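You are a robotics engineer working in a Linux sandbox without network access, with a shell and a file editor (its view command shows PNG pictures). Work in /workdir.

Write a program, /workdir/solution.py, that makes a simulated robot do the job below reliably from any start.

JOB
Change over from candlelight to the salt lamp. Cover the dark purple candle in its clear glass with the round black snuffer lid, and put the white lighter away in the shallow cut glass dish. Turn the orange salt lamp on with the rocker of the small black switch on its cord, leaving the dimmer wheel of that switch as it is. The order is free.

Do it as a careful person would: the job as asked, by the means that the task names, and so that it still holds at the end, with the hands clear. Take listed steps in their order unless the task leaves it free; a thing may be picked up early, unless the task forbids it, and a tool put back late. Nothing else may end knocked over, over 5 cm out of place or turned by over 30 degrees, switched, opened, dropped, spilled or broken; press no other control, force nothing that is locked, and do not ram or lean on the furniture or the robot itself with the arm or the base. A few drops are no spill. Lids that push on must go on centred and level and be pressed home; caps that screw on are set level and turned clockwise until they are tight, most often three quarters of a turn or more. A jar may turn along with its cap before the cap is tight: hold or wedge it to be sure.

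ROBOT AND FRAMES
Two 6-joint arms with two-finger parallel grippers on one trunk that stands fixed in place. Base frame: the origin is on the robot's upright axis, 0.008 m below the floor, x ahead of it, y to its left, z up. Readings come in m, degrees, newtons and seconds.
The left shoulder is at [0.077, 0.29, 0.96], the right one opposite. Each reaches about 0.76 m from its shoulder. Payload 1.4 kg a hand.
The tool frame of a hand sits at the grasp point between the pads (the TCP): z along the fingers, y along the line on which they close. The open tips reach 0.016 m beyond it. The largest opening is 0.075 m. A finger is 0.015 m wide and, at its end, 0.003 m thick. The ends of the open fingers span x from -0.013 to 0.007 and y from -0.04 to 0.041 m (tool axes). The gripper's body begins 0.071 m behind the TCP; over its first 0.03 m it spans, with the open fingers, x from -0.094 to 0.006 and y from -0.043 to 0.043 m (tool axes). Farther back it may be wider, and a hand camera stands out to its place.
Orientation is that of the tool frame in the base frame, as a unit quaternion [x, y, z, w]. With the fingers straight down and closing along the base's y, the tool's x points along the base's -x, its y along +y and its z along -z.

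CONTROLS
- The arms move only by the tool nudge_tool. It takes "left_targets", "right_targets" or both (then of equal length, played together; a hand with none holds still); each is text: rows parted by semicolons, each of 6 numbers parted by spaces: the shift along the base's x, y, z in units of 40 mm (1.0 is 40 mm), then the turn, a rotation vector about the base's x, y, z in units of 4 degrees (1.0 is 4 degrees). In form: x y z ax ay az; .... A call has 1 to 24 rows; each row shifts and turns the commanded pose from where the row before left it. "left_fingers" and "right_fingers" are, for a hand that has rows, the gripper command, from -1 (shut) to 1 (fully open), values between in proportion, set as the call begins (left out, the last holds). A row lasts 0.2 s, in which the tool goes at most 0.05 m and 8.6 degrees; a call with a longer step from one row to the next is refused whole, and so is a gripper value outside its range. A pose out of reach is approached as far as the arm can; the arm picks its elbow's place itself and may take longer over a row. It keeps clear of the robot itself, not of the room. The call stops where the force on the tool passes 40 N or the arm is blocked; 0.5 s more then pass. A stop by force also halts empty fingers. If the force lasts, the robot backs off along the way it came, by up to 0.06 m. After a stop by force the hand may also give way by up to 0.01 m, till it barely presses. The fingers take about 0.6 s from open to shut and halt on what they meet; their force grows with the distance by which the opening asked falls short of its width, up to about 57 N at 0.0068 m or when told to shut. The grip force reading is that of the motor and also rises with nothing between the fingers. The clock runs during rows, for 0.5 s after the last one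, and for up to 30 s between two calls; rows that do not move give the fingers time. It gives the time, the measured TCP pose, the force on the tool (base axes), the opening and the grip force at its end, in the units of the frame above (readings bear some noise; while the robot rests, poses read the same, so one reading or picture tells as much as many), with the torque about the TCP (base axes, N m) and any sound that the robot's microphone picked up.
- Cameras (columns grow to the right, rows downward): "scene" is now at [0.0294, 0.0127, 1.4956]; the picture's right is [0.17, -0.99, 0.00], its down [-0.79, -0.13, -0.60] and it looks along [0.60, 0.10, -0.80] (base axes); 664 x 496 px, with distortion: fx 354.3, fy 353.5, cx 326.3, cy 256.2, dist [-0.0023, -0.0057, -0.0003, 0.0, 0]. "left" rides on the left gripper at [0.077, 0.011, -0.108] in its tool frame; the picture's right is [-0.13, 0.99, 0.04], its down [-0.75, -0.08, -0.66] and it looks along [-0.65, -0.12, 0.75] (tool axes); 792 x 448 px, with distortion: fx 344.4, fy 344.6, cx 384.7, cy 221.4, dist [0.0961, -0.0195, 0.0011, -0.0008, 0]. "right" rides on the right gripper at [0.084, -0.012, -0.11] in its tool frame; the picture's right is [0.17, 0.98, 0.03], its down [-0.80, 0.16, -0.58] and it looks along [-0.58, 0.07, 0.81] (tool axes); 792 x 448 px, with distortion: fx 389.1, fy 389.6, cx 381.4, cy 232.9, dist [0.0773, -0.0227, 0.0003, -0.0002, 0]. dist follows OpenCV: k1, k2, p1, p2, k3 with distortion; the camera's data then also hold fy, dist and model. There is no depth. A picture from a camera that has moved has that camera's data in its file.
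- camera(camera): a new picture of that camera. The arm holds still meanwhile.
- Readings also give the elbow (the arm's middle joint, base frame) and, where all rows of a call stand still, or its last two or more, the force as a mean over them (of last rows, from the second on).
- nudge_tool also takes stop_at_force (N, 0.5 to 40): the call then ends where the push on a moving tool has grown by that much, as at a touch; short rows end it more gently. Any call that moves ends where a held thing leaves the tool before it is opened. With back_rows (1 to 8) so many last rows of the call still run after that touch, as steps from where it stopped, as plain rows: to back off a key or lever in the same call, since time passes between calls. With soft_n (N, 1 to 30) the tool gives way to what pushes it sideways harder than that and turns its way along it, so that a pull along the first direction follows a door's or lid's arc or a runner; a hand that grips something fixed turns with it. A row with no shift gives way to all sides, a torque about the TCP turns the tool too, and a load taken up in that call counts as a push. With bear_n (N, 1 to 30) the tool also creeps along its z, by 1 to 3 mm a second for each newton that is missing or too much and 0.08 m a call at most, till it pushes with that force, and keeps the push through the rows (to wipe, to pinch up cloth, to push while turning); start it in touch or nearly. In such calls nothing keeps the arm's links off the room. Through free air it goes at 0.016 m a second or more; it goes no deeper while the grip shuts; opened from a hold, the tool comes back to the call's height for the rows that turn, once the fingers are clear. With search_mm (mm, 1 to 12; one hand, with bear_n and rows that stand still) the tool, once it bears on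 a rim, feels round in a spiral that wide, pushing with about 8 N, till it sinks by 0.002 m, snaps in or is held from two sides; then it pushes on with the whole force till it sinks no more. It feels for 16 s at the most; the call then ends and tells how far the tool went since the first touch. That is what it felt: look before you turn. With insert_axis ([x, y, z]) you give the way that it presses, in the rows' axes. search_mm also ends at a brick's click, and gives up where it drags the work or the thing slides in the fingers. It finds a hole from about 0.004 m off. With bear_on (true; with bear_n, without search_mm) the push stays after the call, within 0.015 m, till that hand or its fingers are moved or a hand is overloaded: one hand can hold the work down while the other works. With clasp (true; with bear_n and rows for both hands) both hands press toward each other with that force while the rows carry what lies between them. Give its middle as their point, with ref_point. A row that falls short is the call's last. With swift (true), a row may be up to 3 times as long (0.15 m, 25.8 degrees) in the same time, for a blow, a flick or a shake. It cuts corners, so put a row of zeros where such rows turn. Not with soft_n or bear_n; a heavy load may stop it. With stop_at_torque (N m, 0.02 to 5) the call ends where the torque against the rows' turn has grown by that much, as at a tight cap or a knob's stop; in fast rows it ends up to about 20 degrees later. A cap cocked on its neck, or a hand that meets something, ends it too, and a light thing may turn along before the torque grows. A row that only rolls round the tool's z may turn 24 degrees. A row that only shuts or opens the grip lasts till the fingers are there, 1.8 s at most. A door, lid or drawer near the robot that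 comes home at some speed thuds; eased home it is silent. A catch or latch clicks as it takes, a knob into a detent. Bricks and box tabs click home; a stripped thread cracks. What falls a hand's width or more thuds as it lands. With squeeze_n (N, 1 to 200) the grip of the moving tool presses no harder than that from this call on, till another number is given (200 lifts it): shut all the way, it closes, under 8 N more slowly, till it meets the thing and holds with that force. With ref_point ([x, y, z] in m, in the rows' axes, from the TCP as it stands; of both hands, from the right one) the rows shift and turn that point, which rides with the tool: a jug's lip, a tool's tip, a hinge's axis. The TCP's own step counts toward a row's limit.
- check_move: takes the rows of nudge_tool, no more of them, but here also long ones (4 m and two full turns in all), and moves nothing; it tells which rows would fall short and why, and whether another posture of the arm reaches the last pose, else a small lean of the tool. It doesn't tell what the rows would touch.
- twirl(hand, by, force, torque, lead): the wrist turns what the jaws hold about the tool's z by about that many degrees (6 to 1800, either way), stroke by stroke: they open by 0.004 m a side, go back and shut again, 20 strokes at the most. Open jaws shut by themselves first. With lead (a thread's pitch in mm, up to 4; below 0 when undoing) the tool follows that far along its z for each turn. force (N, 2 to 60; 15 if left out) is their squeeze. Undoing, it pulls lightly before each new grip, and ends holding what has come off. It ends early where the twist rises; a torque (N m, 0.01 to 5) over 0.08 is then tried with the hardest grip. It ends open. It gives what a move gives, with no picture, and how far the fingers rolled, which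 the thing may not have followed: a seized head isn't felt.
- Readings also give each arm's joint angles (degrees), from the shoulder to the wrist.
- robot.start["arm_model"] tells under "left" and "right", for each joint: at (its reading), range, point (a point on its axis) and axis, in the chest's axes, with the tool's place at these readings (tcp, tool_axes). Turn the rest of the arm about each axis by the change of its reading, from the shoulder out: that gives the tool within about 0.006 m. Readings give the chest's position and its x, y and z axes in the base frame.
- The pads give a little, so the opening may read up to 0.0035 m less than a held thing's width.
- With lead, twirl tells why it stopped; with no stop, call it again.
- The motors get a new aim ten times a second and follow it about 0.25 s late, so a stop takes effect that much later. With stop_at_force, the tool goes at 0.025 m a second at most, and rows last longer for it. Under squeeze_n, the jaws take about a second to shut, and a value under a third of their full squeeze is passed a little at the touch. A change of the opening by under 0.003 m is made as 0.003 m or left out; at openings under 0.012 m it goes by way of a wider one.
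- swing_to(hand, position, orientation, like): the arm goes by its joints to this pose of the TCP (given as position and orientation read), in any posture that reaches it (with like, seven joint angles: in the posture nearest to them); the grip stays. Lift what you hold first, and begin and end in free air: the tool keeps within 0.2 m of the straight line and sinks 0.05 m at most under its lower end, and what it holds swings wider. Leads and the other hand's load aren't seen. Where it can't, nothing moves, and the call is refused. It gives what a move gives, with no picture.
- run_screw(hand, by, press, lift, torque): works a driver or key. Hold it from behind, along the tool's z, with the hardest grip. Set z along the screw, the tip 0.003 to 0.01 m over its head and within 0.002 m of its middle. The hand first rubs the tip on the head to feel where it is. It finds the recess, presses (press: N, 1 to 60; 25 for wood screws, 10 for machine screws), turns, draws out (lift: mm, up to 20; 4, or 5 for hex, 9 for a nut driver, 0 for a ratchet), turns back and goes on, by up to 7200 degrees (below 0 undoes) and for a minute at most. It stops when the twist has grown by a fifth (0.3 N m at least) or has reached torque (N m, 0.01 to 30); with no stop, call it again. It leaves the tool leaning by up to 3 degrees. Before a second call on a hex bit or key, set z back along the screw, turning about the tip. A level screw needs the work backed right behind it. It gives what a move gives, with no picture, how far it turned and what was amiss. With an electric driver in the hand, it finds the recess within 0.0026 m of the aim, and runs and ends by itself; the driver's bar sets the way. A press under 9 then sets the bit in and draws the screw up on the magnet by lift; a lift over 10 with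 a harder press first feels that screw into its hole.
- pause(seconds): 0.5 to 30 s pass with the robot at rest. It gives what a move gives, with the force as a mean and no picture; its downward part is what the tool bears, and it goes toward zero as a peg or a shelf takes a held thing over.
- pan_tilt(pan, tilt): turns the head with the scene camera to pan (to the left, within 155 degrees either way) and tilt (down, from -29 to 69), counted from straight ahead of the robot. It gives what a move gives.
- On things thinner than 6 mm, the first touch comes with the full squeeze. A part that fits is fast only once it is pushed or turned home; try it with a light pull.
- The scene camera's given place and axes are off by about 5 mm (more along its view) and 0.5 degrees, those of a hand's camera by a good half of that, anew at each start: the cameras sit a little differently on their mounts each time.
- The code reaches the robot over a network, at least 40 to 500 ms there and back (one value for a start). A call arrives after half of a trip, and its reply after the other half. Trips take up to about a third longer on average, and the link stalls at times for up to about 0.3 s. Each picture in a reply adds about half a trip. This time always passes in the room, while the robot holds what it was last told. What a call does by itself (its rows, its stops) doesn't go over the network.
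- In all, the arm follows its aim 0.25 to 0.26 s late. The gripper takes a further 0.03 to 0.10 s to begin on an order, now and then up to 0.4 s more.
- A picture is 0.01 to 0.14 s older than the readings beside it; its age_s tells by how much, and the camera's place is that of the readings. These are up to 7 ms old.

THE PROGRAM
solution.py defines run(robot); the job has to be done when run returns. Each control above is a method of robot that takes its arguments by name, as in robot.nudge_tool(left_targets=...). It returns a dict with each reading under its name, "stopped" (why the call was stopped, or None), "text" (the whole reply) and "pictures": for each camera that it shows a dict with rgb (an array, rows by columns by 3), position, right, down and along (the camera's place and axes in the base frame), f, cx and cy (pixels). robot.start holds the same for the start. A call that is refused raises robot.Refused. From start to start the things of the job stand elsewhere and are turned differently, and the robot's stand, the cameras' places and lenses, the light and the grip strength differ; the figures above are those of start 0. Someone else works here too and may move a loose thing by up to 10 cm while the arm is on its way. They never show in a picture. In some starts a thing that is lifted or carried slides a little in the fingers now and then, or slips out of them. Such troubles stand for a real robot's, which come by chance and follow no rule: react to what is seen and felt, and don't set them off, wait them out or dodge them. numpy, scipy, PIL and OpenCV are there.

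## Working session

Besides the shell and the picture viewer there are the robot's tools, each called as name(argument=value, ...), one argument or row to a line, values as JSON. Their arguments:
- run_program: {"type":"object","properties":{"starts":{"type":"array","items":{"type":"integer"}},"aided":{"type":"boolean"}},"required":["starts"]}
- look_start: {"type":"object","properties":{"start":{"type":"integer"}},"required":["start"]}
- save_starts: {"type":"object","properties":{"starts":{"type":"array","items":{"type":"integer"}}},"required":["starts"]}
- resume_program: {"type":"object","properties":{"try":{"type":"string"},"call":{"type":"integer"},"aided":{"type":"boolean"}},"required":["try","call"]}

Start 0 reads:
t: 0.0
left_position: [0.3029, 0.1377, 0.9687]
left_orientation: [0.002, 1.0, -0.003, 0.0]
left_force: [0.0, 1.1, -0.4]
left_ft_torque: [0.02, 0.01, -0.01]
left_opening: 0.075
left_gripper_force: 0.0
left_joint angles: [29.4, 12.4, 0.0, 93.4, 74.0, 89.7, 29.1]
left_elbow: [0.127, 0.2621, 1.2182]
right_position: [0.3112, -0.1148, 0.9686]
right_orientation: [-0.002, 1.0, -0.004, -0.003]
right_force: [-0.8, -0.2, -0.1]
right_ft_torque: [0.03, 0.05, 0.0]
right_opening: 0.075
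right_gripper_force: 0.1
right_joint angles: [32.2, 17.5, 0.0, 87.1, 76.1, 90.2, 32.0]
right_elbow: [0.1441, -0.2471, 1.2119]
chest position: [0.0001, 0.0, 0.9602]
chest axes: [[1.0, -0.0005, 0.0], [0.0005, 1.0, 0.0], [0.0, 0.0, 1.0]]
head pan, tilt: [9.6, 52.8]
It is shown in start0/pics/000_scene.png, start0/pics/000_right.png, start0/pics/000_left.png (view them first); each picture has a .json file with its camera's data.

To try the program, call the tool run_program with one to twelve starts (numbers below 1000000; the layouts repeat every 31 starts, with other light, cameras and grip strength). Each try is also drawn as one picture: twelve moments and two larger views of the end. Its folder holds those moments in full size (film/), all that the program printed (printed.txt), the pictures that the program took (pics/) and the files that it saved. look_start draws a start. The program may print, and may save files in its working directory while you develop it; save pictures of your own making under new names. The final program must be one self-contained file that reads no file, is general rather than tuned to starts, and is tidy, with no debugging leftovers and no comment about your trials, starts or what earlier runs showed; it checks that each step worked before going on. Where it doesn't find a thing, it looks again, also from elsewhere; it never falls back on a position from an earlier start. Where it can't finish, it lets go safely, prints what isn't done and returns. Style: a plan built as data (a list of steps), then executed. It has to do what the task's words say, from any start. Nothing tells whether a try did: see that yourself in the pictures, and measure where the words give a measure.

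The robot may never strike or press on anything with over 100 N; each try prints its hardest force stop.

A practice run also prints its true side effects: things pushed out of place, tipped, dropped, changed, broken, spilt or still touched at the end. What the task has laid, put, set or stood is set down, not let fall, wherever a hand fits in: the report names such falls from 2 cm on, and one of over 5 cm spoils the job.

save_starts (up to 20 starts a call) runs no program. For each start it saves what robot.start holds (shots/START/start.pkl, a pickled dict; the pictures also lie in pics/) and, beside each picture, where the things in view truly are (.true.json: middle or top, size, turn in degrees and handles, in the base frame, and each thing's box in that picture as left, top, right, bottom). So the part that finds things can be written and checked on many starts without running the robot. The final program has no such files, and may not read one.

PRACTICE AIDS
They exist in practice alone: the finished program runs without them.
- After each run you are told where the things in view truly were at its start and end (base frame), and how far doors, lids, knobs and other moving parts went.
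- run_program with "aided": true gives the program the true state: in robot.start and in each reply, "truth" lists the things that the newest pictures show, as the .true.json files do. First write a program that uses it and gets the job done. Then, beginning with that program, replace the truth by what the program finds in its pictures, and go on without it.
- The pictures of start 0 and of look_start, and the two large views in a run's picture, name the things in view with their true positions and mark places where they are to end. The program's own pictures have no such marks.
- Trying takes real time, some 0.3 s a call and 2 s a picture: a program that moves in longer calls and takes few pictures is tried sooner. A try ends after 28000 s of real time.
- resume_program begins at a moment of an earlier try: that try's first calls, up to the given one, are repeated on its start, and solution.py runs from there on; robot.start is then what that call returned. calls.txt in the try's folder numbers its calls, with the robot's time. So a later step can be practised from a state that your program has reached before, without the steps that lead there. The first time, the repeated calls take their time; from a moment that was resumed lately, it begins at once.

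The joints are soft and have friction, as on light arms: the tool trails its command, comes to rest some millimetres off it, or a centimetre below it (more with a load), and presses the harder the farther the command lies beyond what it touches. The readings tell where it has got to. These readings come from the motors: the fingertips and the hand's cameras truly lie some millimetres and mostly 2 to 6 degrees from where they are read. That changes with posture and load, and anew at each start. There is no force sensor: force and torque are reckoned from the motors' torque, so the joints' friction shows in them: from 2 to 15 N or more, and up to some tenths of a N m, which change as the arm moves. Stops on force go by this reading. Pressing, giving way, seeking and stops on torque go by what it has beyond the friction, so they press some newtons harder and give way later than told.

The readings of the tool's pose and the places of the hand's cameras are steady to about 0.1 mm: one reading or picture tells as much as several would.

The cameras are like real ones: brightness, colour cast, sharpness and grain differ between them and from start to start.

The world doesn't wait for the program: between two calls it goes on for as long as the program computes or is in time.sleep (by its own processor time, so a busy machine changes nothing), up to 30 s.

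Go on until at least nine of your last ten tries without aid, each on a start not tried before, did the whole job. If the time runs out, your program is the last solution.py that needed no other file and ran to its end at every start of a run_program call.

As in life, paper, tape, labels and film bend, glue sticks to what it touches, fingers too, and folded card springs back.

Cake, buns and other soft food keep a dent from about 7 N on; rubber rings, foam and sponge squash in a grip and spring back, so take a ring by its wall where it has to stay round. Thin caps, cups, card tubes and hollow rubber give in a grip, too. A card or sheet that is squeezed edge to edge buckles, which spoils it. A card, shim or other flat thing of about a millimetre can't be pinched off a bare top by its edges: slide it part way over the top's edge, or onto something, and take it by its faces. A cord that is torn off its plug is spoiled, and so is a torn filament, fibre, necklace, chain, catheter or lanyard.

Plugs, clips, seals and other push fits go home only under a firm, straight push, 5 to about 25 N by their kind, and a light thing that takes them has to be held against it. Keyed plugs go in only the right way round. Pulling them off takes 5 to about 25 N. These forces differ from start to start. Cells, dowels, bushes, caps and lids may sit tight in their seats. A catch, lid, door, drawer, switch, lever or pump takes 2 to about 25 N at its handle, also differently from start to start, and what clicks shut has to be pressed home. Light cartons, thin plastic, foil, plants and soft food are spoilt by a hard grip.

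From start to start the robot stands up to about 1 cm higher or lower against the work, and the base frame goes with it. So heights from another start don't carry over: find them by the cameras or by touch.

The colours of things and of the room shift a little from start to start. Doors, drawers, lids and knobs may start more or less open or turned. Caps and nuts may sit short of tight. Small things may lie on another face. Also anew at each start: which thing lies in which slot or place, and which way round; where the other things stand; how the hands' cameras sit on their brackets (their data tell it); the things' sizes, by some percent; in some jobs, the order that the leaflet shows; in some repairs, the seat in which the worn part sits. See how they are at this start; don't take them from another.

```bash
cd /workdir; ls -laR . | head -50; cat start0/pics/*.json; nproc; free -g; python3 -c "import cv2, numpy, scipy, sys; print(cv2.__version__, numpy.__version__, scipy.__version__, sys.version)"; pip list 2>/dev/null
```

```text
.:
total 16
drwxr-xr-x  4 agent agent 4096 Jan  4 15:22 .
drwxr-xr-x 22 root  root  4096 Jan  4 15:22 ..
drwxr-xr-x  2 agent agent 4096 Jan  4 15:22 pics
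drwxr-xr-x  3 agent agent 4096 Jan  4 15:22 start0

./pics:
total 8
drwxr-xr-x 2 agent agent 4096 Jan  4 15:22 .
drwxr-xr-x 4 agent agent 4096 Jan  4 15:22 ..

./start0:
total 12
drwxr-xr-x 3 agent agent 4096 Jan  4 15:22 .
drwxr-xr-x 4 agent agent 4096 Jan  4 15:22 ..
drwxr-xr-x 2 agent agent 4096 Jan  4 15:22 pics

./start0/pics:
total 1412
drwxr-xr-x 2 agent agent   4096 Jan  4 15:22 .
drwxr-xr-x 3 agent agent   4096 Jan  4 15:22 ..
-rw-r--r-- 1 agent agent    277 Jan  1  1970 000_left.json
-rw-r--r-- 1 agent agent 455074 Jan  1  1970 000_left.png
-rw-r--r-- 1 agent agent    276 Jan  1  1970 000_right.json
-rw-r--r-- 1 agent agent 462390 Jan  1  1970 000_right.png
-rw-r--r-- 1 agent agent    274 Jan  1  1970 000_scene.json
-rw-r--r-- 1 agent agent 502278 Jan  1  1970 000_scene.png
{"position": [0.2251, 0.1513, 1.0764], "right": [0.1402, 0.9891, -0.0448], "down": [0.7479, -0.0762, 0.6594], "along": [0.6489, -0.126, -0.7505], "f": 344.4, "cx": 384.7, "cy": 221.4, "fy": 344.6, "dist": [0.0961, -0.0195, 0.0011, -0.0008, 0], "model": "radial", "age_s": 0.04}{"position": [0.227, -0.1265, 1.079], "right": [-0.1774, 0.9833, -0.0418], "down": [0.7989, 0.1686, 0.5772], "along": [0.5746, 0.069, -0.8155], "f": 389.1, "cx": 381.4, "cy": 232.9, "fy": 389.6, "dist": [0.0773, -0.0227, 0.0003, -0.0002, 0], "model": "radial", "age_s": 0.026}{"position": [0.0294, 0.0127, 1.4956], "right": [0.1669, -0.986, 0.0], "down": [-0.7852, -0.1329, -0.6048], "along": [0.5964, 0.1009, -0.7963], "f": 354.3, "cx": 326.3, "cy": 256.2, "fy": 353.5, "dist": [-0.0023, -0.0057, -0.0003, 0.0, 0], "model": "radial", "age_s": 0.027}2
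               total        used        free      shared  buff/cache   available
Mem:               3           0           3           0           0           3
Swap:              0           0           0
4.12.0 2.3.5 1.16.1 3.13.15 (main, Aug  5 2026, 12:25:43) [GCC 15.3.0]
```

View /workdir/start0/pics/000_scene.png

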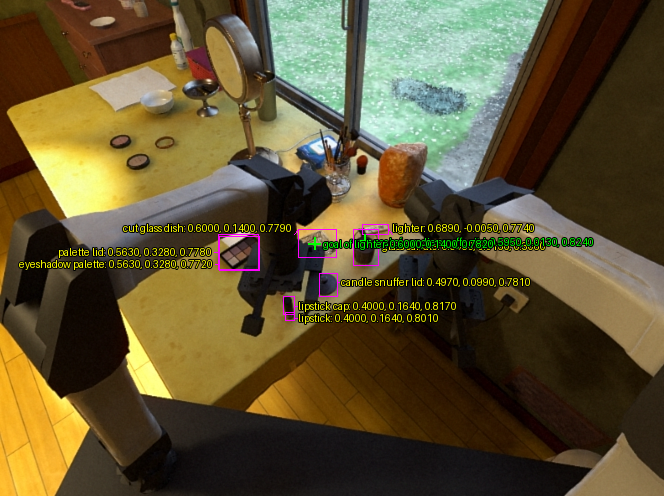

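View /workdir/start0/pics/000_right.png

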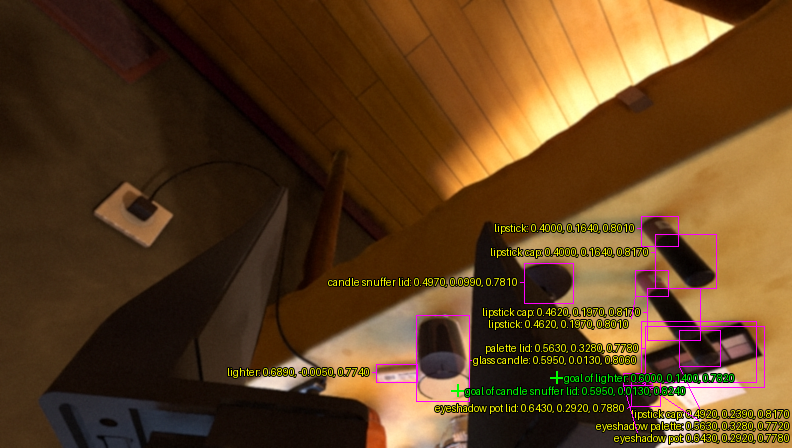

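View /workdir/start0/pics/000_left.png

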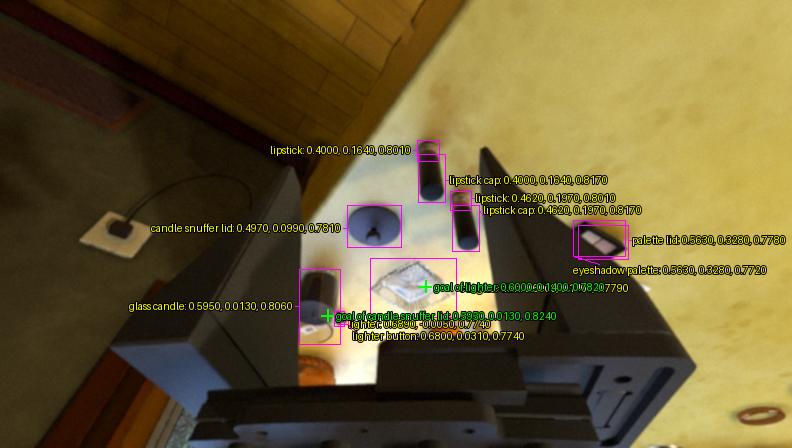

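save_starts(
  starts=[0,1,2,3,4,5,6,7,8,9,10,11,12,13,14,15,16,17,18,19],
)

```text
shots/0: start.pkl, pics/000_scene.true.json, pics/000_right.true.json, pics/000_left.true.json
shots/1: start.pkl, pics/000_scene.true.json, pics/000_right.true.json, pics/000_left.true.json
shots/2: start.pkl, pics/000_scene.true.json, pics/000_right.true.json, pics/000_left.true.json
shots/3: start.pkl, pics/000_scene.true.json, pics/000_right.true.json, pics/000_left.true.json
shots/4: start.pkl, pics/000_scene.true.json, pics/000_right.true.json, pics/000_left.true.json
shots/5: start.pkl, pics/000_scene.true.json, pics/000_right.true.json, pics/000_left.true.json
shots/6: start.pkl, pics/000_scene.true.json, pics/000_right.true.json, pics/000_left.true.json
shots/7: start.pkl, pics/000_scene.true.json, pics/000_right.true.json, pics/000_left.true.json
shots/8: start.pkl, pics/000_scene.true.json, pics/000_right.true.json, pics/000_left.true.json
shots/9: start.pkl, pics/000_scene.true.json, pics/000_right.true.json, pics/000_left.true.json
shots/10: start.pkl, pics/000_scene.true.json, pics/000_right.true.json, pics/000_left.true.json
shots/11: start.pkl, pics/000_scene.true.json, pics/000_right.true.json, pics/000_left.true.json
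shots/12: start.pkl, pics/000_scene.true.json, pics/000_right.true.json, pics/000_left.true.json
shots/13: start.pkl, pics/000_scene.true.json, pics/000_right.true.json, pics/000_left.true.json
shots/14: start.pkl, pics/000_scene.true.json, pics/000_right.true.json, pics/000_left.true.json
shots/15: start.pkl, pics/000_scene.true.json, pics/000_right.true.json, pics/000_left.true.json
shots/16: start.pkl, pics/000_scene.true.json, pics/000_right.true.json, pics/000_left.true.json
shots/17: start.pkl, pics/000_scene.true.json, pics/000_right.true.json, pics/000_left.true.json
shots/18: start.pkl, pics/000_scene.true.json, pics/000_right.true.json, pics/000_left.true.json
shots/19: start.pkl, pics/000_scene.true.json, pics/000_right.true.json, pics/000_left.true.json
```

```bash
cd /workdir; ls -R shots | head -40; ls pics | head; cat shots/0/pics/*scene*.true.json
```

```text
shots:
0
1
10
11
12
13
14
15
16
17
18
19
2
3
4
5
6
7
8
9

shots/0:
pics
start.pkl

shots/0/pics:
000_left.json
000_left.png
000_left.true.json
000_right.json
000_right.png
000_right.true.json
000_scene.json
000_scene.png
000_scene.true.json

shots/1:
pics
start.pkl
{"time_s": 0.0, "things": [{"name": "candle snuffer lid", "centre": [0.497, 0.099, 0.781], "size": [0.064, 0.064, 0.026], "yaw": -46.0, "tilt": 0, "foot_top_z": [0.768, 0.794], "box": [319, 273, 337, 296]}, {"name": "glass candle", "centre": [0.595, 0.013, 0.806], "size": [0.058, 0.058, 0.076], "yaw": 65.0, "tilt": 0, "foot_top_z": [0.768, 0.844], "box": [353, 229, 378, 265]}, {"name": "lighter", "centre": [0.689, -0.005, 0.774], "size": [0.08, 0.022, 0.012], "yaw": 113.0, "tilt": 0, "foot_top_z": [0.768, 0.779], "box": [362, 224, 388, 234]}, {"name": "cut glass dish", "centre": [0.6, 0.14, 0.779], "size": [0.082, 0.082, 0.022], "yaw": -143.0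, "tilt": 0, "foot_top_z": [0.768, 0.79], "box": [298, 229, 336, 257]}, {"name": "lipstick cap", "centre": [0.4, 0.164, 0.817], "size": [0.022, 0.022, 0.046], "yaw": -129.0, "tilt": 0, "foot_top_z": [0.794, 0.84], "box": [283, 296, 294, 314]}, {"name": "lipstick", "centre": [0.4, 0.164, 0.801], "size": [0.02, 0.02, 0.066], "yaw": -129.0, "tilt": 0, "foot_top_z": [0.768, 0.834], "box": [285, 312, 294, 320]}, {"name": "lipstick cap", "centre": [0.462, 0.197, 0.817], "size": [0.022, 0.022, 0.046], "yaw": -134.0, "tilt": 0, "foot_top_z": [0.794, 0.84]}, {"name": "lipstick", "centre": [0.462, 0.197, 0.801], "size": [0.02, 0.02, 0.066], "yaw": -134.0, "tilt": 0, "foot_top_z": [0.768, 0.834]}, {"name": "lipstick cap", "centre": [0.492, 0.239, 0.817], "size": [0.022, 0.022, 0.046], "yaw": -124.0, "tilt": 0, "foot_top_z": [0.794, 0.84]}, {"name": "palette lid", "centre": [0.563, 0.328, 0.778], "handles": [[0.543, 0.301, 0.779]], "moves": "turns", "axis": [-0.8, 0.6, 0.0], "pivot": [0.582, 0.352, 0.776], "now": -0.0, "shut_open": [0.0, 135.0], "box": [218, 234, 258, 269]}, {"name": "eyeshadow palette", "centre": [0.563, 0.328, 0.772], "size": [0.105, 0.062, 0.008], "yaw": -37.0, "tilt": 0, "foot_top_z": [0.768, 0.776], "box": [219, 236, 259, 270]}, {"name": "eyeshadow pot lid", "centre": [0.643, 0.292, 0.788], "size": [0.045, 0.045, 0.011], "yaw": -97.0, "tilt": 0, "foot_top_z": [0.782, 0.793]}, {"name": "eyeshadow pot", "centre": [0.643, 0.292, 0.778], "size": [0.044, 0.043, 0.021], "yaw": -97.0, "tilt": 0, "foot_top_z": [0.768, 0.789]}, {"name": "lighter button", "centre": [0.68, 0.031, 0.774], "moves": "slides", "axis": [0.39, -0.92, 0.0], "now": -0.0, "shut_open": [0.0, 0.004]}]}
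```

```bash
cd /workdir; cat > summ.py <<'E'
import json,glob,pickle,sys
for s in range(31):
    d={}
    for f in glob.glob(f'shots/{s}/pics/*.true.json'):
        for t in json.load(open(f))['things']:
            d[(t['name'],tuple(t['centre']))]=t
    if not d: continue
    print('== start',s)
    for k,t in sorted(d.items()):
        if any(w in k[0] for w in ['lipstick','eyeshadow','palette','lighter button']) and s>0: continue
        t=dict(t); t.pop('box',None)
        print('  ',*[f'{v}' if kk in('name','centre','size') else f'{kk}={v}' for kk,v in t.items()])
E
python3 summ.py; python3 -c "
import pickle
d=pickle.load(open('shots/0/start.pkl','rb'))
for k,v in d.items():
    if k=='pictures':
        for c,p in v.items(): print(c,{a:(b if a!='rgb' else b.shape) for a,b in p.items()})
    else: print(k,repr(v))
"
```

```text
== start 0
   candle snuffer lid [0.497, 0.099, 0.781] [0.064, 0.064, 0.026] yaw=-46.0 tilt=0 foot_top_z=[0.768, 0.794]
   cut glass dish [0.6, 0.14, 0.779] [0.082, 0.082, 0.022] yaw=-143.0 tilt=0 foot_top_z=[0.768, 0.79]
   eyeshadow palette [0.563, 0.328, 0.772] [0.105, 0.062, 0.008] yaw=-37.0 tilt=0 foot_top_z=[0.768, 0.776]
   eyeshadow pot [0.643, 0.292, 0.778] [0.044, 0.043, 0.021] yaw=-97.0 tilt=0 foot_top_z=[0.768, 0.789]
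   eyeshadow pot lid [0.643, 0.292, 0.788] [0.045, 0.045, 0.011] yaw=-97.0 tilt=0 foot_top_z=[0.782, 0.793]
   glass candle [0.595, 0.013, 0.806] [0.058, 0.058, 0.076] yaw=65.0 tilt=0 foot_top_z=[0.768, 0.844]
   lighter [0.689, -0.005, 0.774] [0.08, 0.022, 0.012] yaw=113.0 tilt=0 foot_top_z=[0.768, 0.779]
   lighter button [0.68, 0.031, 0.774] moves=slides axis=[0.39, -0.92, 0.0] now=-0.0 shut_open=[0.0, 0.004]
   lipstick [0.4, 0.164, 0.801] [0.02, 0.02, 0.066] yaw=-129.0 tilt=0 foot_top_z=[0.768, 0.834]
   lipstick [0.462, 0.197, 0.801] [0.02, 0.02, 0.066] yaw=-134.0 tilt=0 foot_top_z=[0.768, 0.834]
   lipstick cap [0.4, 0.164, 0.817] [0.022, 0.022, 0.046] yaw=-129.0 tilt=0 foot_top_z=[0.794, 0.84]
   lipstick cap [0.462, 0.197, 0.817] [0.022, 0.022, 0.046] yaw=-134.0 tilt=0 foot_top_z=[0.794, 0.84]
   lipstick cap [0.492, 0.239, 0.817] [0.022, 0.022, 0.046] yaw=-124.0 tilt=0 foot_top_z=[0.794, 0.84]
   palette lid [0.563, 0.328, 0.778] handles=[[0.543, 0.301, 0.779]] moves=turns axis=[-0.8, 0.6, 0.0] pivot=[0.582, 0.352, 0.776] now=-0.0 shut_open=[0.0, 135.0]
== start 1
   candle snuffer lid [0.426, -0.307, 0.767] [0.064, 0.064, 0.026] yaw=67.0 tilt=0 foot_top_z=[0.754, 0.78]
   cord switch [0.462, -0.633, 0.761] [0.062, 0.024, 0.014] yaw=96.0 tilt=0 foot_top_z=[0.754, 0.768]
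   cut glass dish [0.554, -0.343, 0.765] [0.082, 0.082, 0.022] yaw=34.0 tilt=0 foot_top_z=[0.754, 0.776]
   dimmer dial [0.461, -0.618, 0.772] handles=[[0.461, -0.618, 0.773]] moves=turns axis=[0.0, 0.0, -1.0] pivot=[0.461, -0.618, 0.768] now=120.0 shut_open=[-120.0, 120.0]
   glass candle [0.467, -0.47, 0.792] [0.058, 0.058, 0.076] yaw=115.0 tilt=0 foot_top_z=[0.754, 0.83]
   glass lid [0.668, -0.487, 0.824] [0.092, 0.092, 0.044] yaw=178.0 tilt=0 foot_top_z=[0.802, 0.846]
   lighter [0.539, -0.498, 0.76] [0.08, 0.022, 0.012] yaw=-68.0 tilt=0 foot_top_z=[0.754, 0.765]
   makeup sponge [0.656, -0.378, 0.773] corners=[[0.642, -0.401, 0.775], [0.673, -0.397, 0.775], [0.664, -0.348, 0.772], [0.642, -0.359, 0.774]] top_z=0.796
   salt lamp [0.563, -0.64, 0.851] [0.156, 0.114, 0.193] yaw=95.0 tilt=0 foot_top_z=[0.754, 0.947]
   salt lamp switch [0.464, -0.649, 0.768] moves=turns axis=[0.99, 0.1, 0.0] pivot=[0.464, -0.649, 0.767] now=-12.0 shut_open=[-12.0, 12.0]
== start 2
   candle snuffer lid [0.461, 0.041, 0.78] [0.064, 0.064, 0.026] yaw=47.0 tilt=0 foot_top_z=[0.767, 0.793]
   cut glass dish [0.585, 0.115, 0.778] [0.082, 0.082, 0.022] yaw=-113.0 tilt=0 foot_top_z=[0.767, 0.789]
   glass candle [0.648, -0.035, 0.805] [0.058, 0.058, 0.076] yaw=-151.0 tilt=0 foot_top_z=[0.767, 0.843]
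   lighter [0.674, 0.078, 0.772] [0.08, 0.022, 0.012] yaw=-68.0 tilt=0 foot_top_z=[0.767, 0.778]
   nail polish cap [0.686, 0.216, 0.804] [0.024, 0.024, 0.02] yaw=-142.0 tilt=0 foot_top_z=[0.794, 0.814]
   salt lamp switch [0.75, -0.17, 0.781] moves=turns axis=[0.64, 0.77, 0.0] pivot=[0.75, -0.17, 0.78] now=-12.0 shut_open=[-12.0, 12.0]
== start 3
   candle snuffer lid [0.49, -0.009, 0.77] [0.064, 0.064, 0.026] yaw=127.0 tilt=0 foot_top_z=[0.757, 0.783]
   cut glass dish [0.605, 0.038, 0.768] [0.082, 0.082, 0.022] yaw=-154.0 tilt=0 foot_top_z=[0.757, 0.779]
   dimmer dial [0.707, -0.247, 0.775] handles=[[0.707, -0.247, 0.776]] moves=turns axis=[0.0, 0.0, -1.0] pivot=[0.707, -0.247, 0.771] now=120.0 shut_open=[-120.0, 120.0]
   glass candle [0.618, -0.112, 0.795] [0.058, 0.058, 0.076] yaw=-10.0 tilt=0 foot_top_z=[0.757, 0.833]
   lighter [0.668, -0.045, 0.763] [0.08, 0.022, 0.012] yaw=-55.0 tilt=0 foot_top_z=[0.757, 0.769]
   salt lamp switch [0.728, -0.269, 0.771] moves=turns axis=[0.73, 0.68, 0.0] pivot=[0.728, -0.269, 0.771] now=-12.0 shut_open=[-12.0, 12.0]
== start 4
   candle snuffer lid [0.497, -0.033, 0.765] [0.064, 0.064, 0.026] yaw=-131.0 tilt=0 foot_top_z=[0.752, 0.778]
   cord switch [0.716, -0.241, 0.759] [0.062, 0.024, 0.014] yaw=137.0 tilt=0 foot_top_z=[0.752, 0.766]
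   cut glass dish [0.592, 0.052, 0.763] [0.082, 0.082, 0.022] yaw=-117.0 tilt=0 foot_top_z=[0.752, 0.774]
   dimmer dial [0.705, -0.231, 0.77] handles=[[0.705, -0.231, 0.771]] moves=turns axis=[0.0, 0.0, -1.0] pivot=[0.705, -0.231, 0.766] now=120.0 shut_open=[-120.0, 120.0]
   glass candle [0.591, -0.116, 0.79] [0.058, 0.058, 0.076] yaw=-129.0 tilt=0 foot_top_z=[0.752, 0.828]
   lighter [0.698, -0.066, 0.758] [0.08, 0.022, 0.012] yaw=-93.0 tilt=0 foot_top_z=[0.752, 0.763]
   salt lamp switch [0.728, -0.252, 0.766] moves=turns axis=[0.68, 0.73, 0.0] pivot=[0.728, -0.252, 0.765] now=-12.0 shut_open=[-12.0, 12.0]
== start 5
   candle snuffer lid [0.644, 0.209, 0.768] [0.064, 0.064, 0.026] yaw=8.0 tilt=0 foot_top_z=[0.755, 0.781]
   cut glass dish [0.543, 0.159, 0.766] [0.082, 0.082, 0.022] yaw=-142.0 tilt=0 foot_top_z=[0.755, 0.777]
   glass candle [0.584, 0.067, 0.793] [0.058, 0.058, 0.076] yaw=143.0 tilt=0 foot_top_z=[0.755, 0.831]
   lighter [0.747, 0.093, 0.76] [0.08, 0.022, 0.012] yaw=-43.0 tilt=0 foot_top_z=[0.755, 0.766]
   salt lamp switch [0.748, -0.098, 0.769] moves=turns axis=[0.75, 0.66, 0.0] pivot=[0.748, -0.098, 0.768] now=-12.0 shut_open=[-12.0, 12.0]
== start 6
   candle snuffer lid [0.5, 0.03, 0.78] [0.064, 0.064, 0.026] yaw=46.0 tilt=0 foot_top_z=[0.767, 0.793]
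   cut glass dish [0.641, 0.033, 0.778] [0.082, 0.082, 0.022] yaw=-37.0 tilt=0 foot_top_z=[0.767, 0.789]
   dimmer dial [0.739, -0.203, 0.785] handles=[[0.739, -0.203, 0.786]] moves=turns axis=[0.0, 0.0, -1.0] pivot=[0.739, -0.203, 0.781] now=120.0 shut_open=[-120.0, 120.0]
   glass candle [0.562, -0.026, 0.805] [0.058, 0.058, 0.076] yaw=-42.0 tilt=0 foot_top_z=[0.767, 0.843]
   lighter [0.629, -0.13, 0.773] [0.08, 0.022, 0.012] yaw=-41.0 tilt=0 foot_top_z=[0.767, 0.778]
   salt lamp switch [0.762, -0.223, 0.781] moves=turns axis=[0.65, 0.76, 0.0] pivot=[0.762, -0.223, 0.78] now=-12.0 shut_open=[-12.0, 12.0]
   swatch card [0.627, 0.307, 0.767] [0.1, 0.07, 0.001] yaw=-125.0 tilt=0 foot_top_z=[0.767, 0.768]
== start 7
   candle snuffer lid [0.322, 0.439, 0.783] [0.064, 0.064, 0.026] yaw=-173.0 tilt=0 foot_top_z=[0.77, 0.796]
   cut glass dish [0.314, 0.531, 0.781] [0.082, 0.082, 0.022] yaw=-98.0 tilt=0 foot_top_z=[0.77, 0.792]
   dimmer dial [0.632, 0.445, 0.788] handles=[[0.632, 0.445, 0.789]] moves=turns axis=[0.0, 0.0, -1.0] pivot=[0.632, 0.445, 0.784] now=120.0 shut_open=[-120.0, 120.0]
   glass candle [0.52, 0.484, 0.808] [0.058, 0.058, 0.076] yaw=159.0 tilt=0 foot_top_z=[0.77, 0.846]
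   lighter [0.411, 0.491, 0.775] [0.08, 0.022, 0.012] yaw=-110.0 tilt=0 foot_top_z=[0.77, 0.781]
   makeup sponge [0.404, 0.654, 0.788] corners=[[0.426, 0.639, 0.791], [0.424, 0.67, 0.791], [0.374, 0.664, 0.788], [0.384, 0.642, 0.789]] top_z=0.812
   salt lamp switch [0.662, 0.447, 0.784] moves=turns axis=[-0.04, 1.0, 0.0] pivot=[0.663, 0.447, 0.783] now=-12.0 shut_open=[-12.0, 12.0]
== start 8
   candle snuffer lid [0.606, 0.139, 0.774] [0.064, 0.064, 0.026] yaw=157.0 tilt=0 foot_top_z=[0.761, 0.787]
   cut glass dish [0.55, 0.067, 0.772] [0.082, 0.082, 0.022] yaw=-120.0 tilt=0 foot_top_z=[0.761, 0.783]
   glass candle [0.64, -0.057, 0.799] [0.058, 0.058, 0.076] yaw=127.0 tilt=0 foot_top_z=[0.761, 0.837]
   lighter [0.654, 0.02, 0.766] [0.08, 0.022, 0.012] yaw=-34.0 tilt=0 foot_top_z=[0.761, 0.772]
   salt lamp switch [0.775, -0.156, 0.775] moves=turns axis=[0.65, 0.76, 0.0] pivot=[0.775, -0.156, 0.774] now=-12.0 shut_open=[-12.0, 12.0]
   swatch card [0.635, 0.373, 0.761] [0.1, 0.07, 0.001] yaw=-125.0 tilt=0 foot_top_z=[0.761, 0.761]
== start 9
   candle snuffer lid [0.508, 0.026, 0.768] [0.064, 0.064, 0.026] yaw=-89.0 tilt=0 foot_top_z=[0.755, 0.781]
   cut glass dish [0.612, 0.099, 0.766] [0.082, 0.082, 0.022] yaw=-149.0 tilt=0 foot_top_z=[0.755, 0.777]
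   glass candle [0.633, -0.107, 0.793] [0.058, 0.058, 0.076] yaw=-11.0 tilt=0 foot_top_z=[0.755, 0.831]
   lighter [0.708, -0.031, 0.761] [0.08, 0.022, 0.012] yaw=152.0 tilt=0 foot_top_z=[0.755, 0.767]
   salt lamp switch [0.738, -0.208, 0.77] moves=turns axis=[0.72, 0.69, 0.0] pivot=[0.738, -0.208, 0.769] now=-12.0 shut_open=[-12.0, 12.0]
== start 10
   candle snuffer lid [0.463, -0.343, 0.777] [0.064, 0.064, 0.026] yaw=-54.0 tilt=0 foot_top_z=[0.764, 0.79]
   cut glass dish [0.337, -0.338, 0.775] [0.082, 0.082, 0.022] yaw=162.0 tilt=0 foot_top_z=[0.764, 0.786]
   dimmer dial [0.307, -0.64, 0.782] handles=[[0.307, -0.64, 0.783]] moves=turns axis=[0.0, 0.0, -1.0] pivot=[0.307, -0.64, 0.778] now=120.0 shut_open=[-120.0, 120.0]
   glass candle [0.442, -0.466, 0.802] [0.058, 0.058, 0.076] yaw=2.0 tilt=0 foot_top_z=[0.764, 0.84]
   lighter [0.351, -0.51, 0.769] [0.08, 0.022, 0.012] yaw=172.0 tilt=0 foot_top_z=[0.764, 0.775]
   makeup sponge [0.535, -0.432, 0.782] corners=[[0.518, -0.452, 0.785], [0.549, -0.452, 0.785], [0.547, -0.403, 0.782], [0.524, -0.41, 0.783]] top_z=0.806
   salt lamp switch [0.306, -0.671, 0.778] moves=turns axis=[1.0, -0.04, 0.0] pivot=[0.306, -0.671, 0.777] now=-12.0 shut_open=[-12.0, 12.0]
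== start 11
   candle snuffer lid [0.411, 0.214, 0.77] [0.064, 0.064, 0.026] yaw=113.0 tilt=0 foot_top_z=[0.757, 0.783]
   cut glass dish [0.548, 0.246, 0.768] [0.082, 0.082, 0.022] yaw=-140.0 tilt=0 foot_top_z=[0.757, 0.779]
   glass candle [0.476, 0.136, 0.795] [0.058, 0.058, 0.076] yaw=-61.0 tilt=0 foot_top_z=[0.757, 0.834]
   lighter [0.604, 0.135, 0.763] [0.08, 0.022, 0.012] yaw=39.0 tilt=0 foot_top_z=[0.757, 0.769]
   salt lamp switch [0.657, -0.059, 0.772] moves=turns axis=[0.75, 0.66, 0.0] pivot=[0.657, -0.059, 0.771] now=-12.0 shut_open=[-12.0, 12.0]
== start 12
   candle snuffer lid [0.464, 0.04, 0.778] [0.064, 0.064, 0.026] yaw=-116.0 tilt=0 foot_top_z=[0.765, 0.791]
   cut glass dish [0.562, 0.09, 0.776] [0.082, 0.082, 0.022] yaw=-75.0 tilt=0 foot_top_z=[0.765, 0.787]
   glass candle [0.535, -0.051, 0.803] [0.058, 0.058, 0.076] yaw=178.0 tilt=0 foot_top_z=[0.765, 0.841]
   lighter [0.685, -0.013, 0.771] [0.08, 0.022, 0.012] yaw=41.0 tilt=0 foot_top_z=[0.765, 0.776]
   salt lamp switch [0.733, -0.197, 0.779] moves=turns axis=[0.66, 0.75, 0.0] pivot=[0.733, -0.197, 0.778] now=-12.0 shut_open=[-12.0, 12.0]
== start 13
   candle snuffer lid [0.479, 0.056, 0.777] [0.064, 0.064, 0.026] yaw=169.0 tilt=0 foot_top_z=[0.764, 0.79]
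   cut glass dish [0.572, 0.122, 0.775] [0.082, 0.082, 0.022] yaw=-121.0 tilt=0 foot_top_z=[0.764, 0.786]
   glass candle [0.675, -0.035, 0.802] [0.058, 0.058, 0.076] yaw=-119.0 tilt=0 foot_top_z=[0.764, 0.84]
   lighter [0.604, 0.025, 0.769] [0.08, 0.022, 0.012] yaw=52.0 tilt=0 foot_top_z=[0.764, 0.775]
   nail polish cap [0.682, 0.216, 0.801] [0.024, 0.024, 0.02] yaw=-141.0 tilt=0 foot_top_z=[0.791, 0.811]
== start 14
   candle snuffer lid [0.593, 0.2, 0.771] [0.064, 0.064, 0.026] yaw=40.0 tilt=0 foot_top_z=[0.758, 0.784]
   cut glass dish [0.521, 0.139, 0.769] [0.082, 0.082, 0.022] yaw=-138.0 tilt=0 foot_top_z=[0.758, 0.78]
   dimmer dial [0.716, -0.107, 0.777] handles=[[0.716, -0.107, 0.777]] moves=turns axis=[0.0, 0.0, -1.0] pivot=[0.716, -0.107, 0.773] now=120.0 shut_open=[-120.0, 120.0]
   glass candle [0.59, 0.024, 0.796] [0.058, 0.058, 0.076] yaw=-164.0 tilt=0 foot_top_z=[0.758, 0.835]
   lighter [0.672, 0.051, 0.764] [0.08, 0.022, 0.012] yaw=82.0 tilt=0 foot_top_z=[0.758, 0.77]
   salt lamp switch [0.738, -0.128, 0.773] moves=turns axis=[0.71, 0.71, 0.0] pivot=[0.738, -0.129, 0.772] now=-12.0 shut_open=[-12.0, 12.0]
== start 15
   candle snuffer lid [0.486, -0.073, 0.767] [0.064, 0.064, 0.026] yaw=47.0 tilt=0 foot_top_z=[0.754, 0.78]
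   cord switch [0.651, -0.251, 0.761] [0.062, 0.024, 0.014] yaw=129.0 tilt=0 foot_top_z=[0.754, 0.768]
   cut glass dish [0.555, 0.043, 0.765] [0.082, 0.082, 0.022] yaw=-137.0 tilt=0 foot_top_z=[0.754, 0.776]
   dimmer dial [0.641, -0.239, 0.773] handles=[[0.641, -0.239, 0.773]] moves=turns axis=[0.0, 0.0, -1.0] pivot=[0.641, -0.239, 0.769] now=120.0 shut_open=[-120.0, 120.0]
   glass candle [0.582, -0.113, 0.792] [0.058, 0.058, 0.076] yaw=168.0 tilt=0 foot_top_z=[0.754, 0.83]
   lighter [0.643, -0.098, 0.76] [0.08, 0.022, 0.012] yaw=-60.0 tilt=0 foot_top_z=[0.754, 0.766]
   salt lamp switch [0.661, -0.263, 0.769] moves=turns axis=[0.77, 0.63, 0.0] pivot=[0.661, -0.263, 0.768] now=-12.0 shut_open=[-12.0, 12.0]
== start 16
   candle snuffer lid [0.591, 0.127, 0.778] [0.064, 0.064, 0.026] yaw=-157.0 tilt=0 foot_top_z=[0.765, 0.791]
   cut glass dish [0.537, 0.006, 0.776] [0.082, 0.082, 0.022] yaw=-145.0 tilt=0 foot_top_z=[0.765, 0.787]
   glass candle [0.636, -0.093, 0.803] [0.058, 0.058, 0.076] yaw=-86.0 tilt=0 foot_top_z=[0.765, 0.841]
   lighter [0.691, 0.037, 0.77] [0.08, 0.022, 0.012] yaw=70.0 tilt=0 foot_top_z=[0.765, 0.776]
== start 17
   candle snuffer lid [0.528, 0.12, 0.779] [0.064, 0.064, 0.026] yaw=171.0 tilt=0 foot_top_z=[0.766, 0.792]
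   cut glass dish [0.623, 0.209, 0.777] [0.082, 0.082, 0.022] yaw=-143.0 tilt=0 foot_top_z=[0.766, 0.788]
   glass candle [0.615, 0.074, 0.804] [0.058, 0.058, 0.076] yaw=47.0 tilt=0 foot_top_z=[0.766, 0.842]
   lighter [0.717, 0.067, 0.772] [0.08, 0.022, 0.012] yaw=-34.0 tilt=0 foot_top_z=[0.766, 0.777]
   makeup sponge [0.735, 0.222, 0.785] corners=[[0.737, 0.196, 0.787], [0.76, 0.217, 0.787], [0.724, 0.252, 0.784], [0.713, 0.23, 0.786]] top_z=0.808
   nail polish cap [0.735, 0.282, 0.803] [0.024, 0.024, 0.02] yaw=-152.0 tilt=0 foot_top_z=[0.793, 0.813]
== start 18
   candle snuffer lid [0.485, -0.007, 0.778] [0.064, 0.064, 0.026] yaw=-28.0 tilt=0 foot_top_z=[0.765, 0.791]
   cut glass dish [0.599, 0.003, 0.776] [0.082, 0.082, 0.022] yaw=122.0 tilt=0 foot_top_z=[0.765, 0.787]
   glass candle [0.604, -0.142, 0.803] [0.058, 0.058, 0.076] yaw=134.0 tilt=0 foot_top_z=[0.765, 0.841]
   lighter [0.731, -0.103, 0.77] [0.08, 0.022, 0.012] yaw=53.0 tilt=0 foot_top_z=[0.765, 0.776]
   salt lamp switch [0.743, -0.287, 0.779] moves=turns axis=[0.73, 0.68, 0.0] pivot=[0.743, -0.287, 0.778] now=-12.0 shut_open=[-12.0, 12.0]
== start 19
   candle snuffer lid [0.427, -0.257, 0.782] [0.064, 0.064, 0.026] yaw=-17.0 tilt=0 foot_top_z=[0.769, 0.795]
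   cord switch [0.491, -0.593, 0.776] [0.062, 0.024, 0.014] yaw=97.0 tilt=0 foot_top_z=[0.769, 0.783]
   cut glass dish [0.575, -0.291, 0.78] [0.082, 0.082, 0.022] yaw=-165.0 tilt=0 foot_top_z=[0.769, 0.791]
   dimmer dial [0.49, -0.578, 0.787] handles=[[0.49, -0.578, 0.788]] moves=turns axis=[0.0, 0.0, -1.0] pivot=[0.49, -0.578, 0.783] now=120.0 shut_open=[-120.0, 120.0]
   glass candle [0.449, -0.418, 0.807] [0.058, 0.058, 0.076] yaw=10.0 tilt=0 foot_top_z=[0.769, 0.845]
   lighter [0.609, -0.372, 0.775] [0.08, 0.022, 0.012] yaw=-143.0 tilt=0 foot_top_z=[0.769, 0.78]
   salt lamp switch [0.493, -0.609, 0.783] moves=turns axis=[0.99, 0.12, 0.0] pivot=[0.493, -0.609, 0.782] now=-12.0 shut_open=[-12.0, 12.0]
stopped None
text 't: 0.0\nleft_position: [0.3029, 0.1377, 0.9687]\nleft_orientation: [0.002, 1.0, -0.003, 0.0]\nleft_force: [0.0, 1.1, -0.4]\nleft_ft_torque: [0.02, 0.01, -0.01]\nleft_opening: 0.075\nleft_gripper_force: 0.0\nleft_joint angles: [29.4, 12.4, 0.0, 93.4, 74.0, 89.7, 29.1]\nleft_elbow: [0.127, 0.2621, 1.2182]\nright_position: [0.3112, -0.1148, 0.9686]\nright_orientation: [-0.002, 1.0, -0.004, -0.003]\nright_force: [-0.8, -0.2, -0.1]\nright_ft_torque: [0.03, 0.05, 0.0]\nright_opening: 0.075\nright_gripper_force: 0.1\nright_joint angles: [32.2, 17.5, 0.0, 87.1, 76.1, 90.2, 32.0]\nright_elbow: [0.1441, -0.2471, 1.2119]\nchest position: [0.0001, 0.0, 0.9602]\nchest axes: [[1.0, -0.0005, 0.0], [0.0005, 1.0, 0.0], [0.0, 0.0, 1.0]]\nhead pan, tilt: [9.6, 52.8]'
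t 0.0
left_position [0.3029, 0.1377, 0.9687]
left_orientation [0.002, 1.0, -0.003, 0.0]
left_force [0.0, 1.1, -0.4]
left_ft_torque [0.02, 0.01, -0.01]
left_opening 0.075
left_gripper_force 0.0
left_joint angles [29.4, 12.4, 0.0, 93.4, 74.0, 89.7, 29.1]
left_elbow [0.127, 0.2621, 1.2182]
right_position [0.3112, -0.1148, 0.9686]
right_orientation [-0.002, 1.0, -0.004, -0.003]
right_force [-0.8, -0.2, -0.1]
right_ft_torque [0.03, 0.05, 0.0]
right_opening 0.075
right_gripper_force 0.1
right_joint angles [32.2, 17.5, 0.0, 87.1, 76.1, 90.2, 32.0]
right_elbow [0.1441, -0.2471, 1.2119]
chest position [0.0001, 0.0, 0.9602]
chest axes [[1.0, -0.0005, 0.0], [0.0005, 1.0, 0.0], [0.0, 0.0, 1.0]]
head pan, tilt [9.6, 52.8]
scene {'position': array([0.0294, 0.0127, 1.4956]), 'right': array([ 0.1669, -0.986 ,  0.    ]), 'down': array([-0.7852, -0.1329, -0.6048]), 'along': array([ 0.5964,  0.1009, -0.7963]), 'f': 354.3, 'cx': 326.3, 'cy': 256.2, 'fy': 353.5, 'dist': array([-0.0023, -0.0057, -0.0003,  0.    ,  0.    ]), 'model': 'radial', 'age_s': 0.027, 'rgb': (496, 664, 3)}
right {'position': array([ 0.227 , -0.1265,  1.079 ]), 'right': array([-0.1774,  0.9833, -0.0418]), 'down': array([0.7989, 0.1686, 0.5772]), 'along': array([ 0.5746,  0.069 , -0.8155]), 'f': 389.1, 'cx': 381.4, 'cy': 232.9, 'fy': 389.6, 'dist': array([ 0.0773, -0.0227,  0.0003, -0.0002,  0.    ]), 'model': 'radial', 'age_s': 0.026, 'rgb': (448, 792, 3)}
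left {'position': array([0.2251, 0.1513, 1.0764]), 'right': array([ 0.1402,  0.9891, -0.0448]), 'down': array([ 0.7479, -0.0762,  0.6594]), 'along': array([ 0.6489, -0.126 , -0.7505]), 'f': 344.4, 'cx': 384.7, 'cy': 221.4, 'fy': 344.6, 'dist': array([ 0.0961, -0.0195,  0.0011, -0.0008,  0.    ]), 'model': 'radial', 'age_s': 0.04, 'rgb': (448, 792, 3)}
arm_model {'left': {'at': [29.39, 12.4, 0.0, 93.41, 74.01, 89.72, 29.09], 'range': [[-148.0, 173.0], [-88.0, 118.0], [0.0, 0.0], [2.0, 175.0], [-88.0, 88.0], [2.0, 178.0], [-118.0, 118.0]], 'point': [[0.06, 0.3, -0.0409], [0.0774, 0.2902, 0.0], [0.0774, 0.2902, 0.0], [0.1268, 0.2623, 0.2578], [0.3465, 0.1387, 0.2488], [0.3811, 0.1192, 0.1749], [0.3467, 0.1384, 0.1395]], 'axis': [[0.0, 0.0, -1.0], [0.4907, 0.8713, 0.0], [0.0, 0.0, 0.0], [0.4907, 0.8713, 0.0], [0.4907, 0.8713, 0.0], [0.8713, -0.4907, 0.003], [-0.0002, 0.0057, 1.0]], 'slides': [False, False, False, False, False, False, False], 'tcp': [0.3027, 0.1378, 0.0085], 'tool_axes': [[-1.0, 0.0051, -0.0003], [0.0051, 1.0, -0.0057], [0.0002, -0.0057, -1.0]]}, 'right': {'at': [32.24, 17.48, 0.0, 87.08, 76.1, 90.22, 32.01], 'range': [[-148.0, 173.0], [-88.0, 118.0], [0.0, 0.0], [2.0, 175.0], [-88.0, 88.0], [2.0, 178.0], [-118.0, 118.0]], 'point': [[0.06, -0.3, -0.0409], [0.0769, -0.2893, 0.0], [0.0769, -0.2893, 0.0], [0.144, -0.247, 0.2518], [0.3573, -0.1125, 0.2483], [0.39, -0.0919, 0.1738], [0.3563, -0.1133, 0.139]], 'axis': [[0.0, 0.0, 1.0], [-0.5335, 0.8458, 0.0], [0.0, 0.0, 0.0], [-0.5335, 0.8458, 0.0], [-0.5335, 0.8458, 0.0], [-0.8458, -0.5334, 0.0116], [-0.0078, -0.0094, -0.9999]], 'slides': [False, False, False, False, False, False, False], 'tcp': [0.3113, -0.1147, 0.0084], 'tool_axes': [[-1.0, -0.004, 0.0078], [-0.004, 0.9999, -0.0093], [-0.0078, -0.0094, -0.9999]]}}
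```

save_starts(
  starts=[20,21,22,23,24,25,26,27,28,29,30,31,32,38,41,62],
)

```text
shots/20: start.pkl, pics/000_scene.true.json, pics/000_right.true.json, pics/000_left.true.json
shots/21: start.pkl, pics/000_scene.true.json, pics/000_right.true.json, pics/000_left.true.json
shots/22: start.pkl, pics/000_scene.true.json, pics/000_right.true.json, pics/000_left.true.json
shots/23: start.pkl, pics/000_scene.true.json, pics/000_right.true.json, pics/000_left.true.json
shots/24: start.pkl, pics/000_scene.true.json, pics/000_right.true.json, pics/000_left.true.json
shots/25: start.pkl, pics/000_scene.true.json, pics/000_right.true.json, pics/000_left.true.json
shots/26: start.pkl, pics/000_scene.true.json, pics/000_right.true.json, pics/000_left.true.json
shots/27: start.pkl, pics/000_scene.true.json, pics/000_right.true.json, pics/000_left.true.json
shots/28: start.pkl, pics/000_scene.true.json, pics/000_right.true.json, pics/000_left.true.json
shots/29: start.pkl, pics/000_scene.true.json, pics/000_right.true.json, pics/000_left.true.json
shots/30: start.pkl, pics/000_scene.true.json, pics/000_right.true.json, pics/000_left.true.json
shots/31: start.pkl, pics/000_scene.true.json, pics/000_right.true.json, pics/000_left.true.json
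shots/32: start.pkl, pics/000_scene.true.json, pics/000_right.true.json, pics/000_left.true.json
shots/38: start.pkl, pics/000_scene.true.json, pics/000_right.true.json, pics/000_left.true.json
shots/41: start.pkl, pics/000_scene.true.json, pics/000_right.true.json, pics/000_left.true.json
shots/62: start.pkl, pics/000_scene.true.json, pics/000_right.true.json, pics/000_left.true.json
```

```bash
cd /workdir; cat > mont.py <<'E'
import sys, cv2, numpy as np
def mont(files, out, cols=3, scale=1.0, labels=None):
    ims=[cv2.imread(f) if isinstance(f,str) else f for f in files]
    ims=[cv2.resize(i,None,fx=scale,fy=scale,interpolation=cv2.INTER_AREA if scale<1 else cv2.INTER_CUBIC) for i in ims]
    h=max(i.shape[0] for i in ims); w=max(i.shape[1] for i in ims)
    rows=(len(ims)+cols-1)//cols
    M=np.zeros((rows*h,cols*w,3),np.uint8)
    for k,i in enumerate(ims):
        if labels: cv2.putText(i,str(labels[k]),(3,14),0,0.45,(0,255,0),1)
        M[k//cols*h:k//cols*h+i.shape[0],k%cols*w:k%cols*w+i.shape[1]]=i
    cv2.imwrite(out,M)
if __name__=='__main__':
    mont(sys.argv[4:],sys.argv[1],int(sys.argv[2]),float(sys.argv[3]))
E
mkdir -p v; python3 mont.py v/a.png 3 1 shots/{1,2,7,10,15,19}/pics/000_scene.png
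```

```text
(no output)
```

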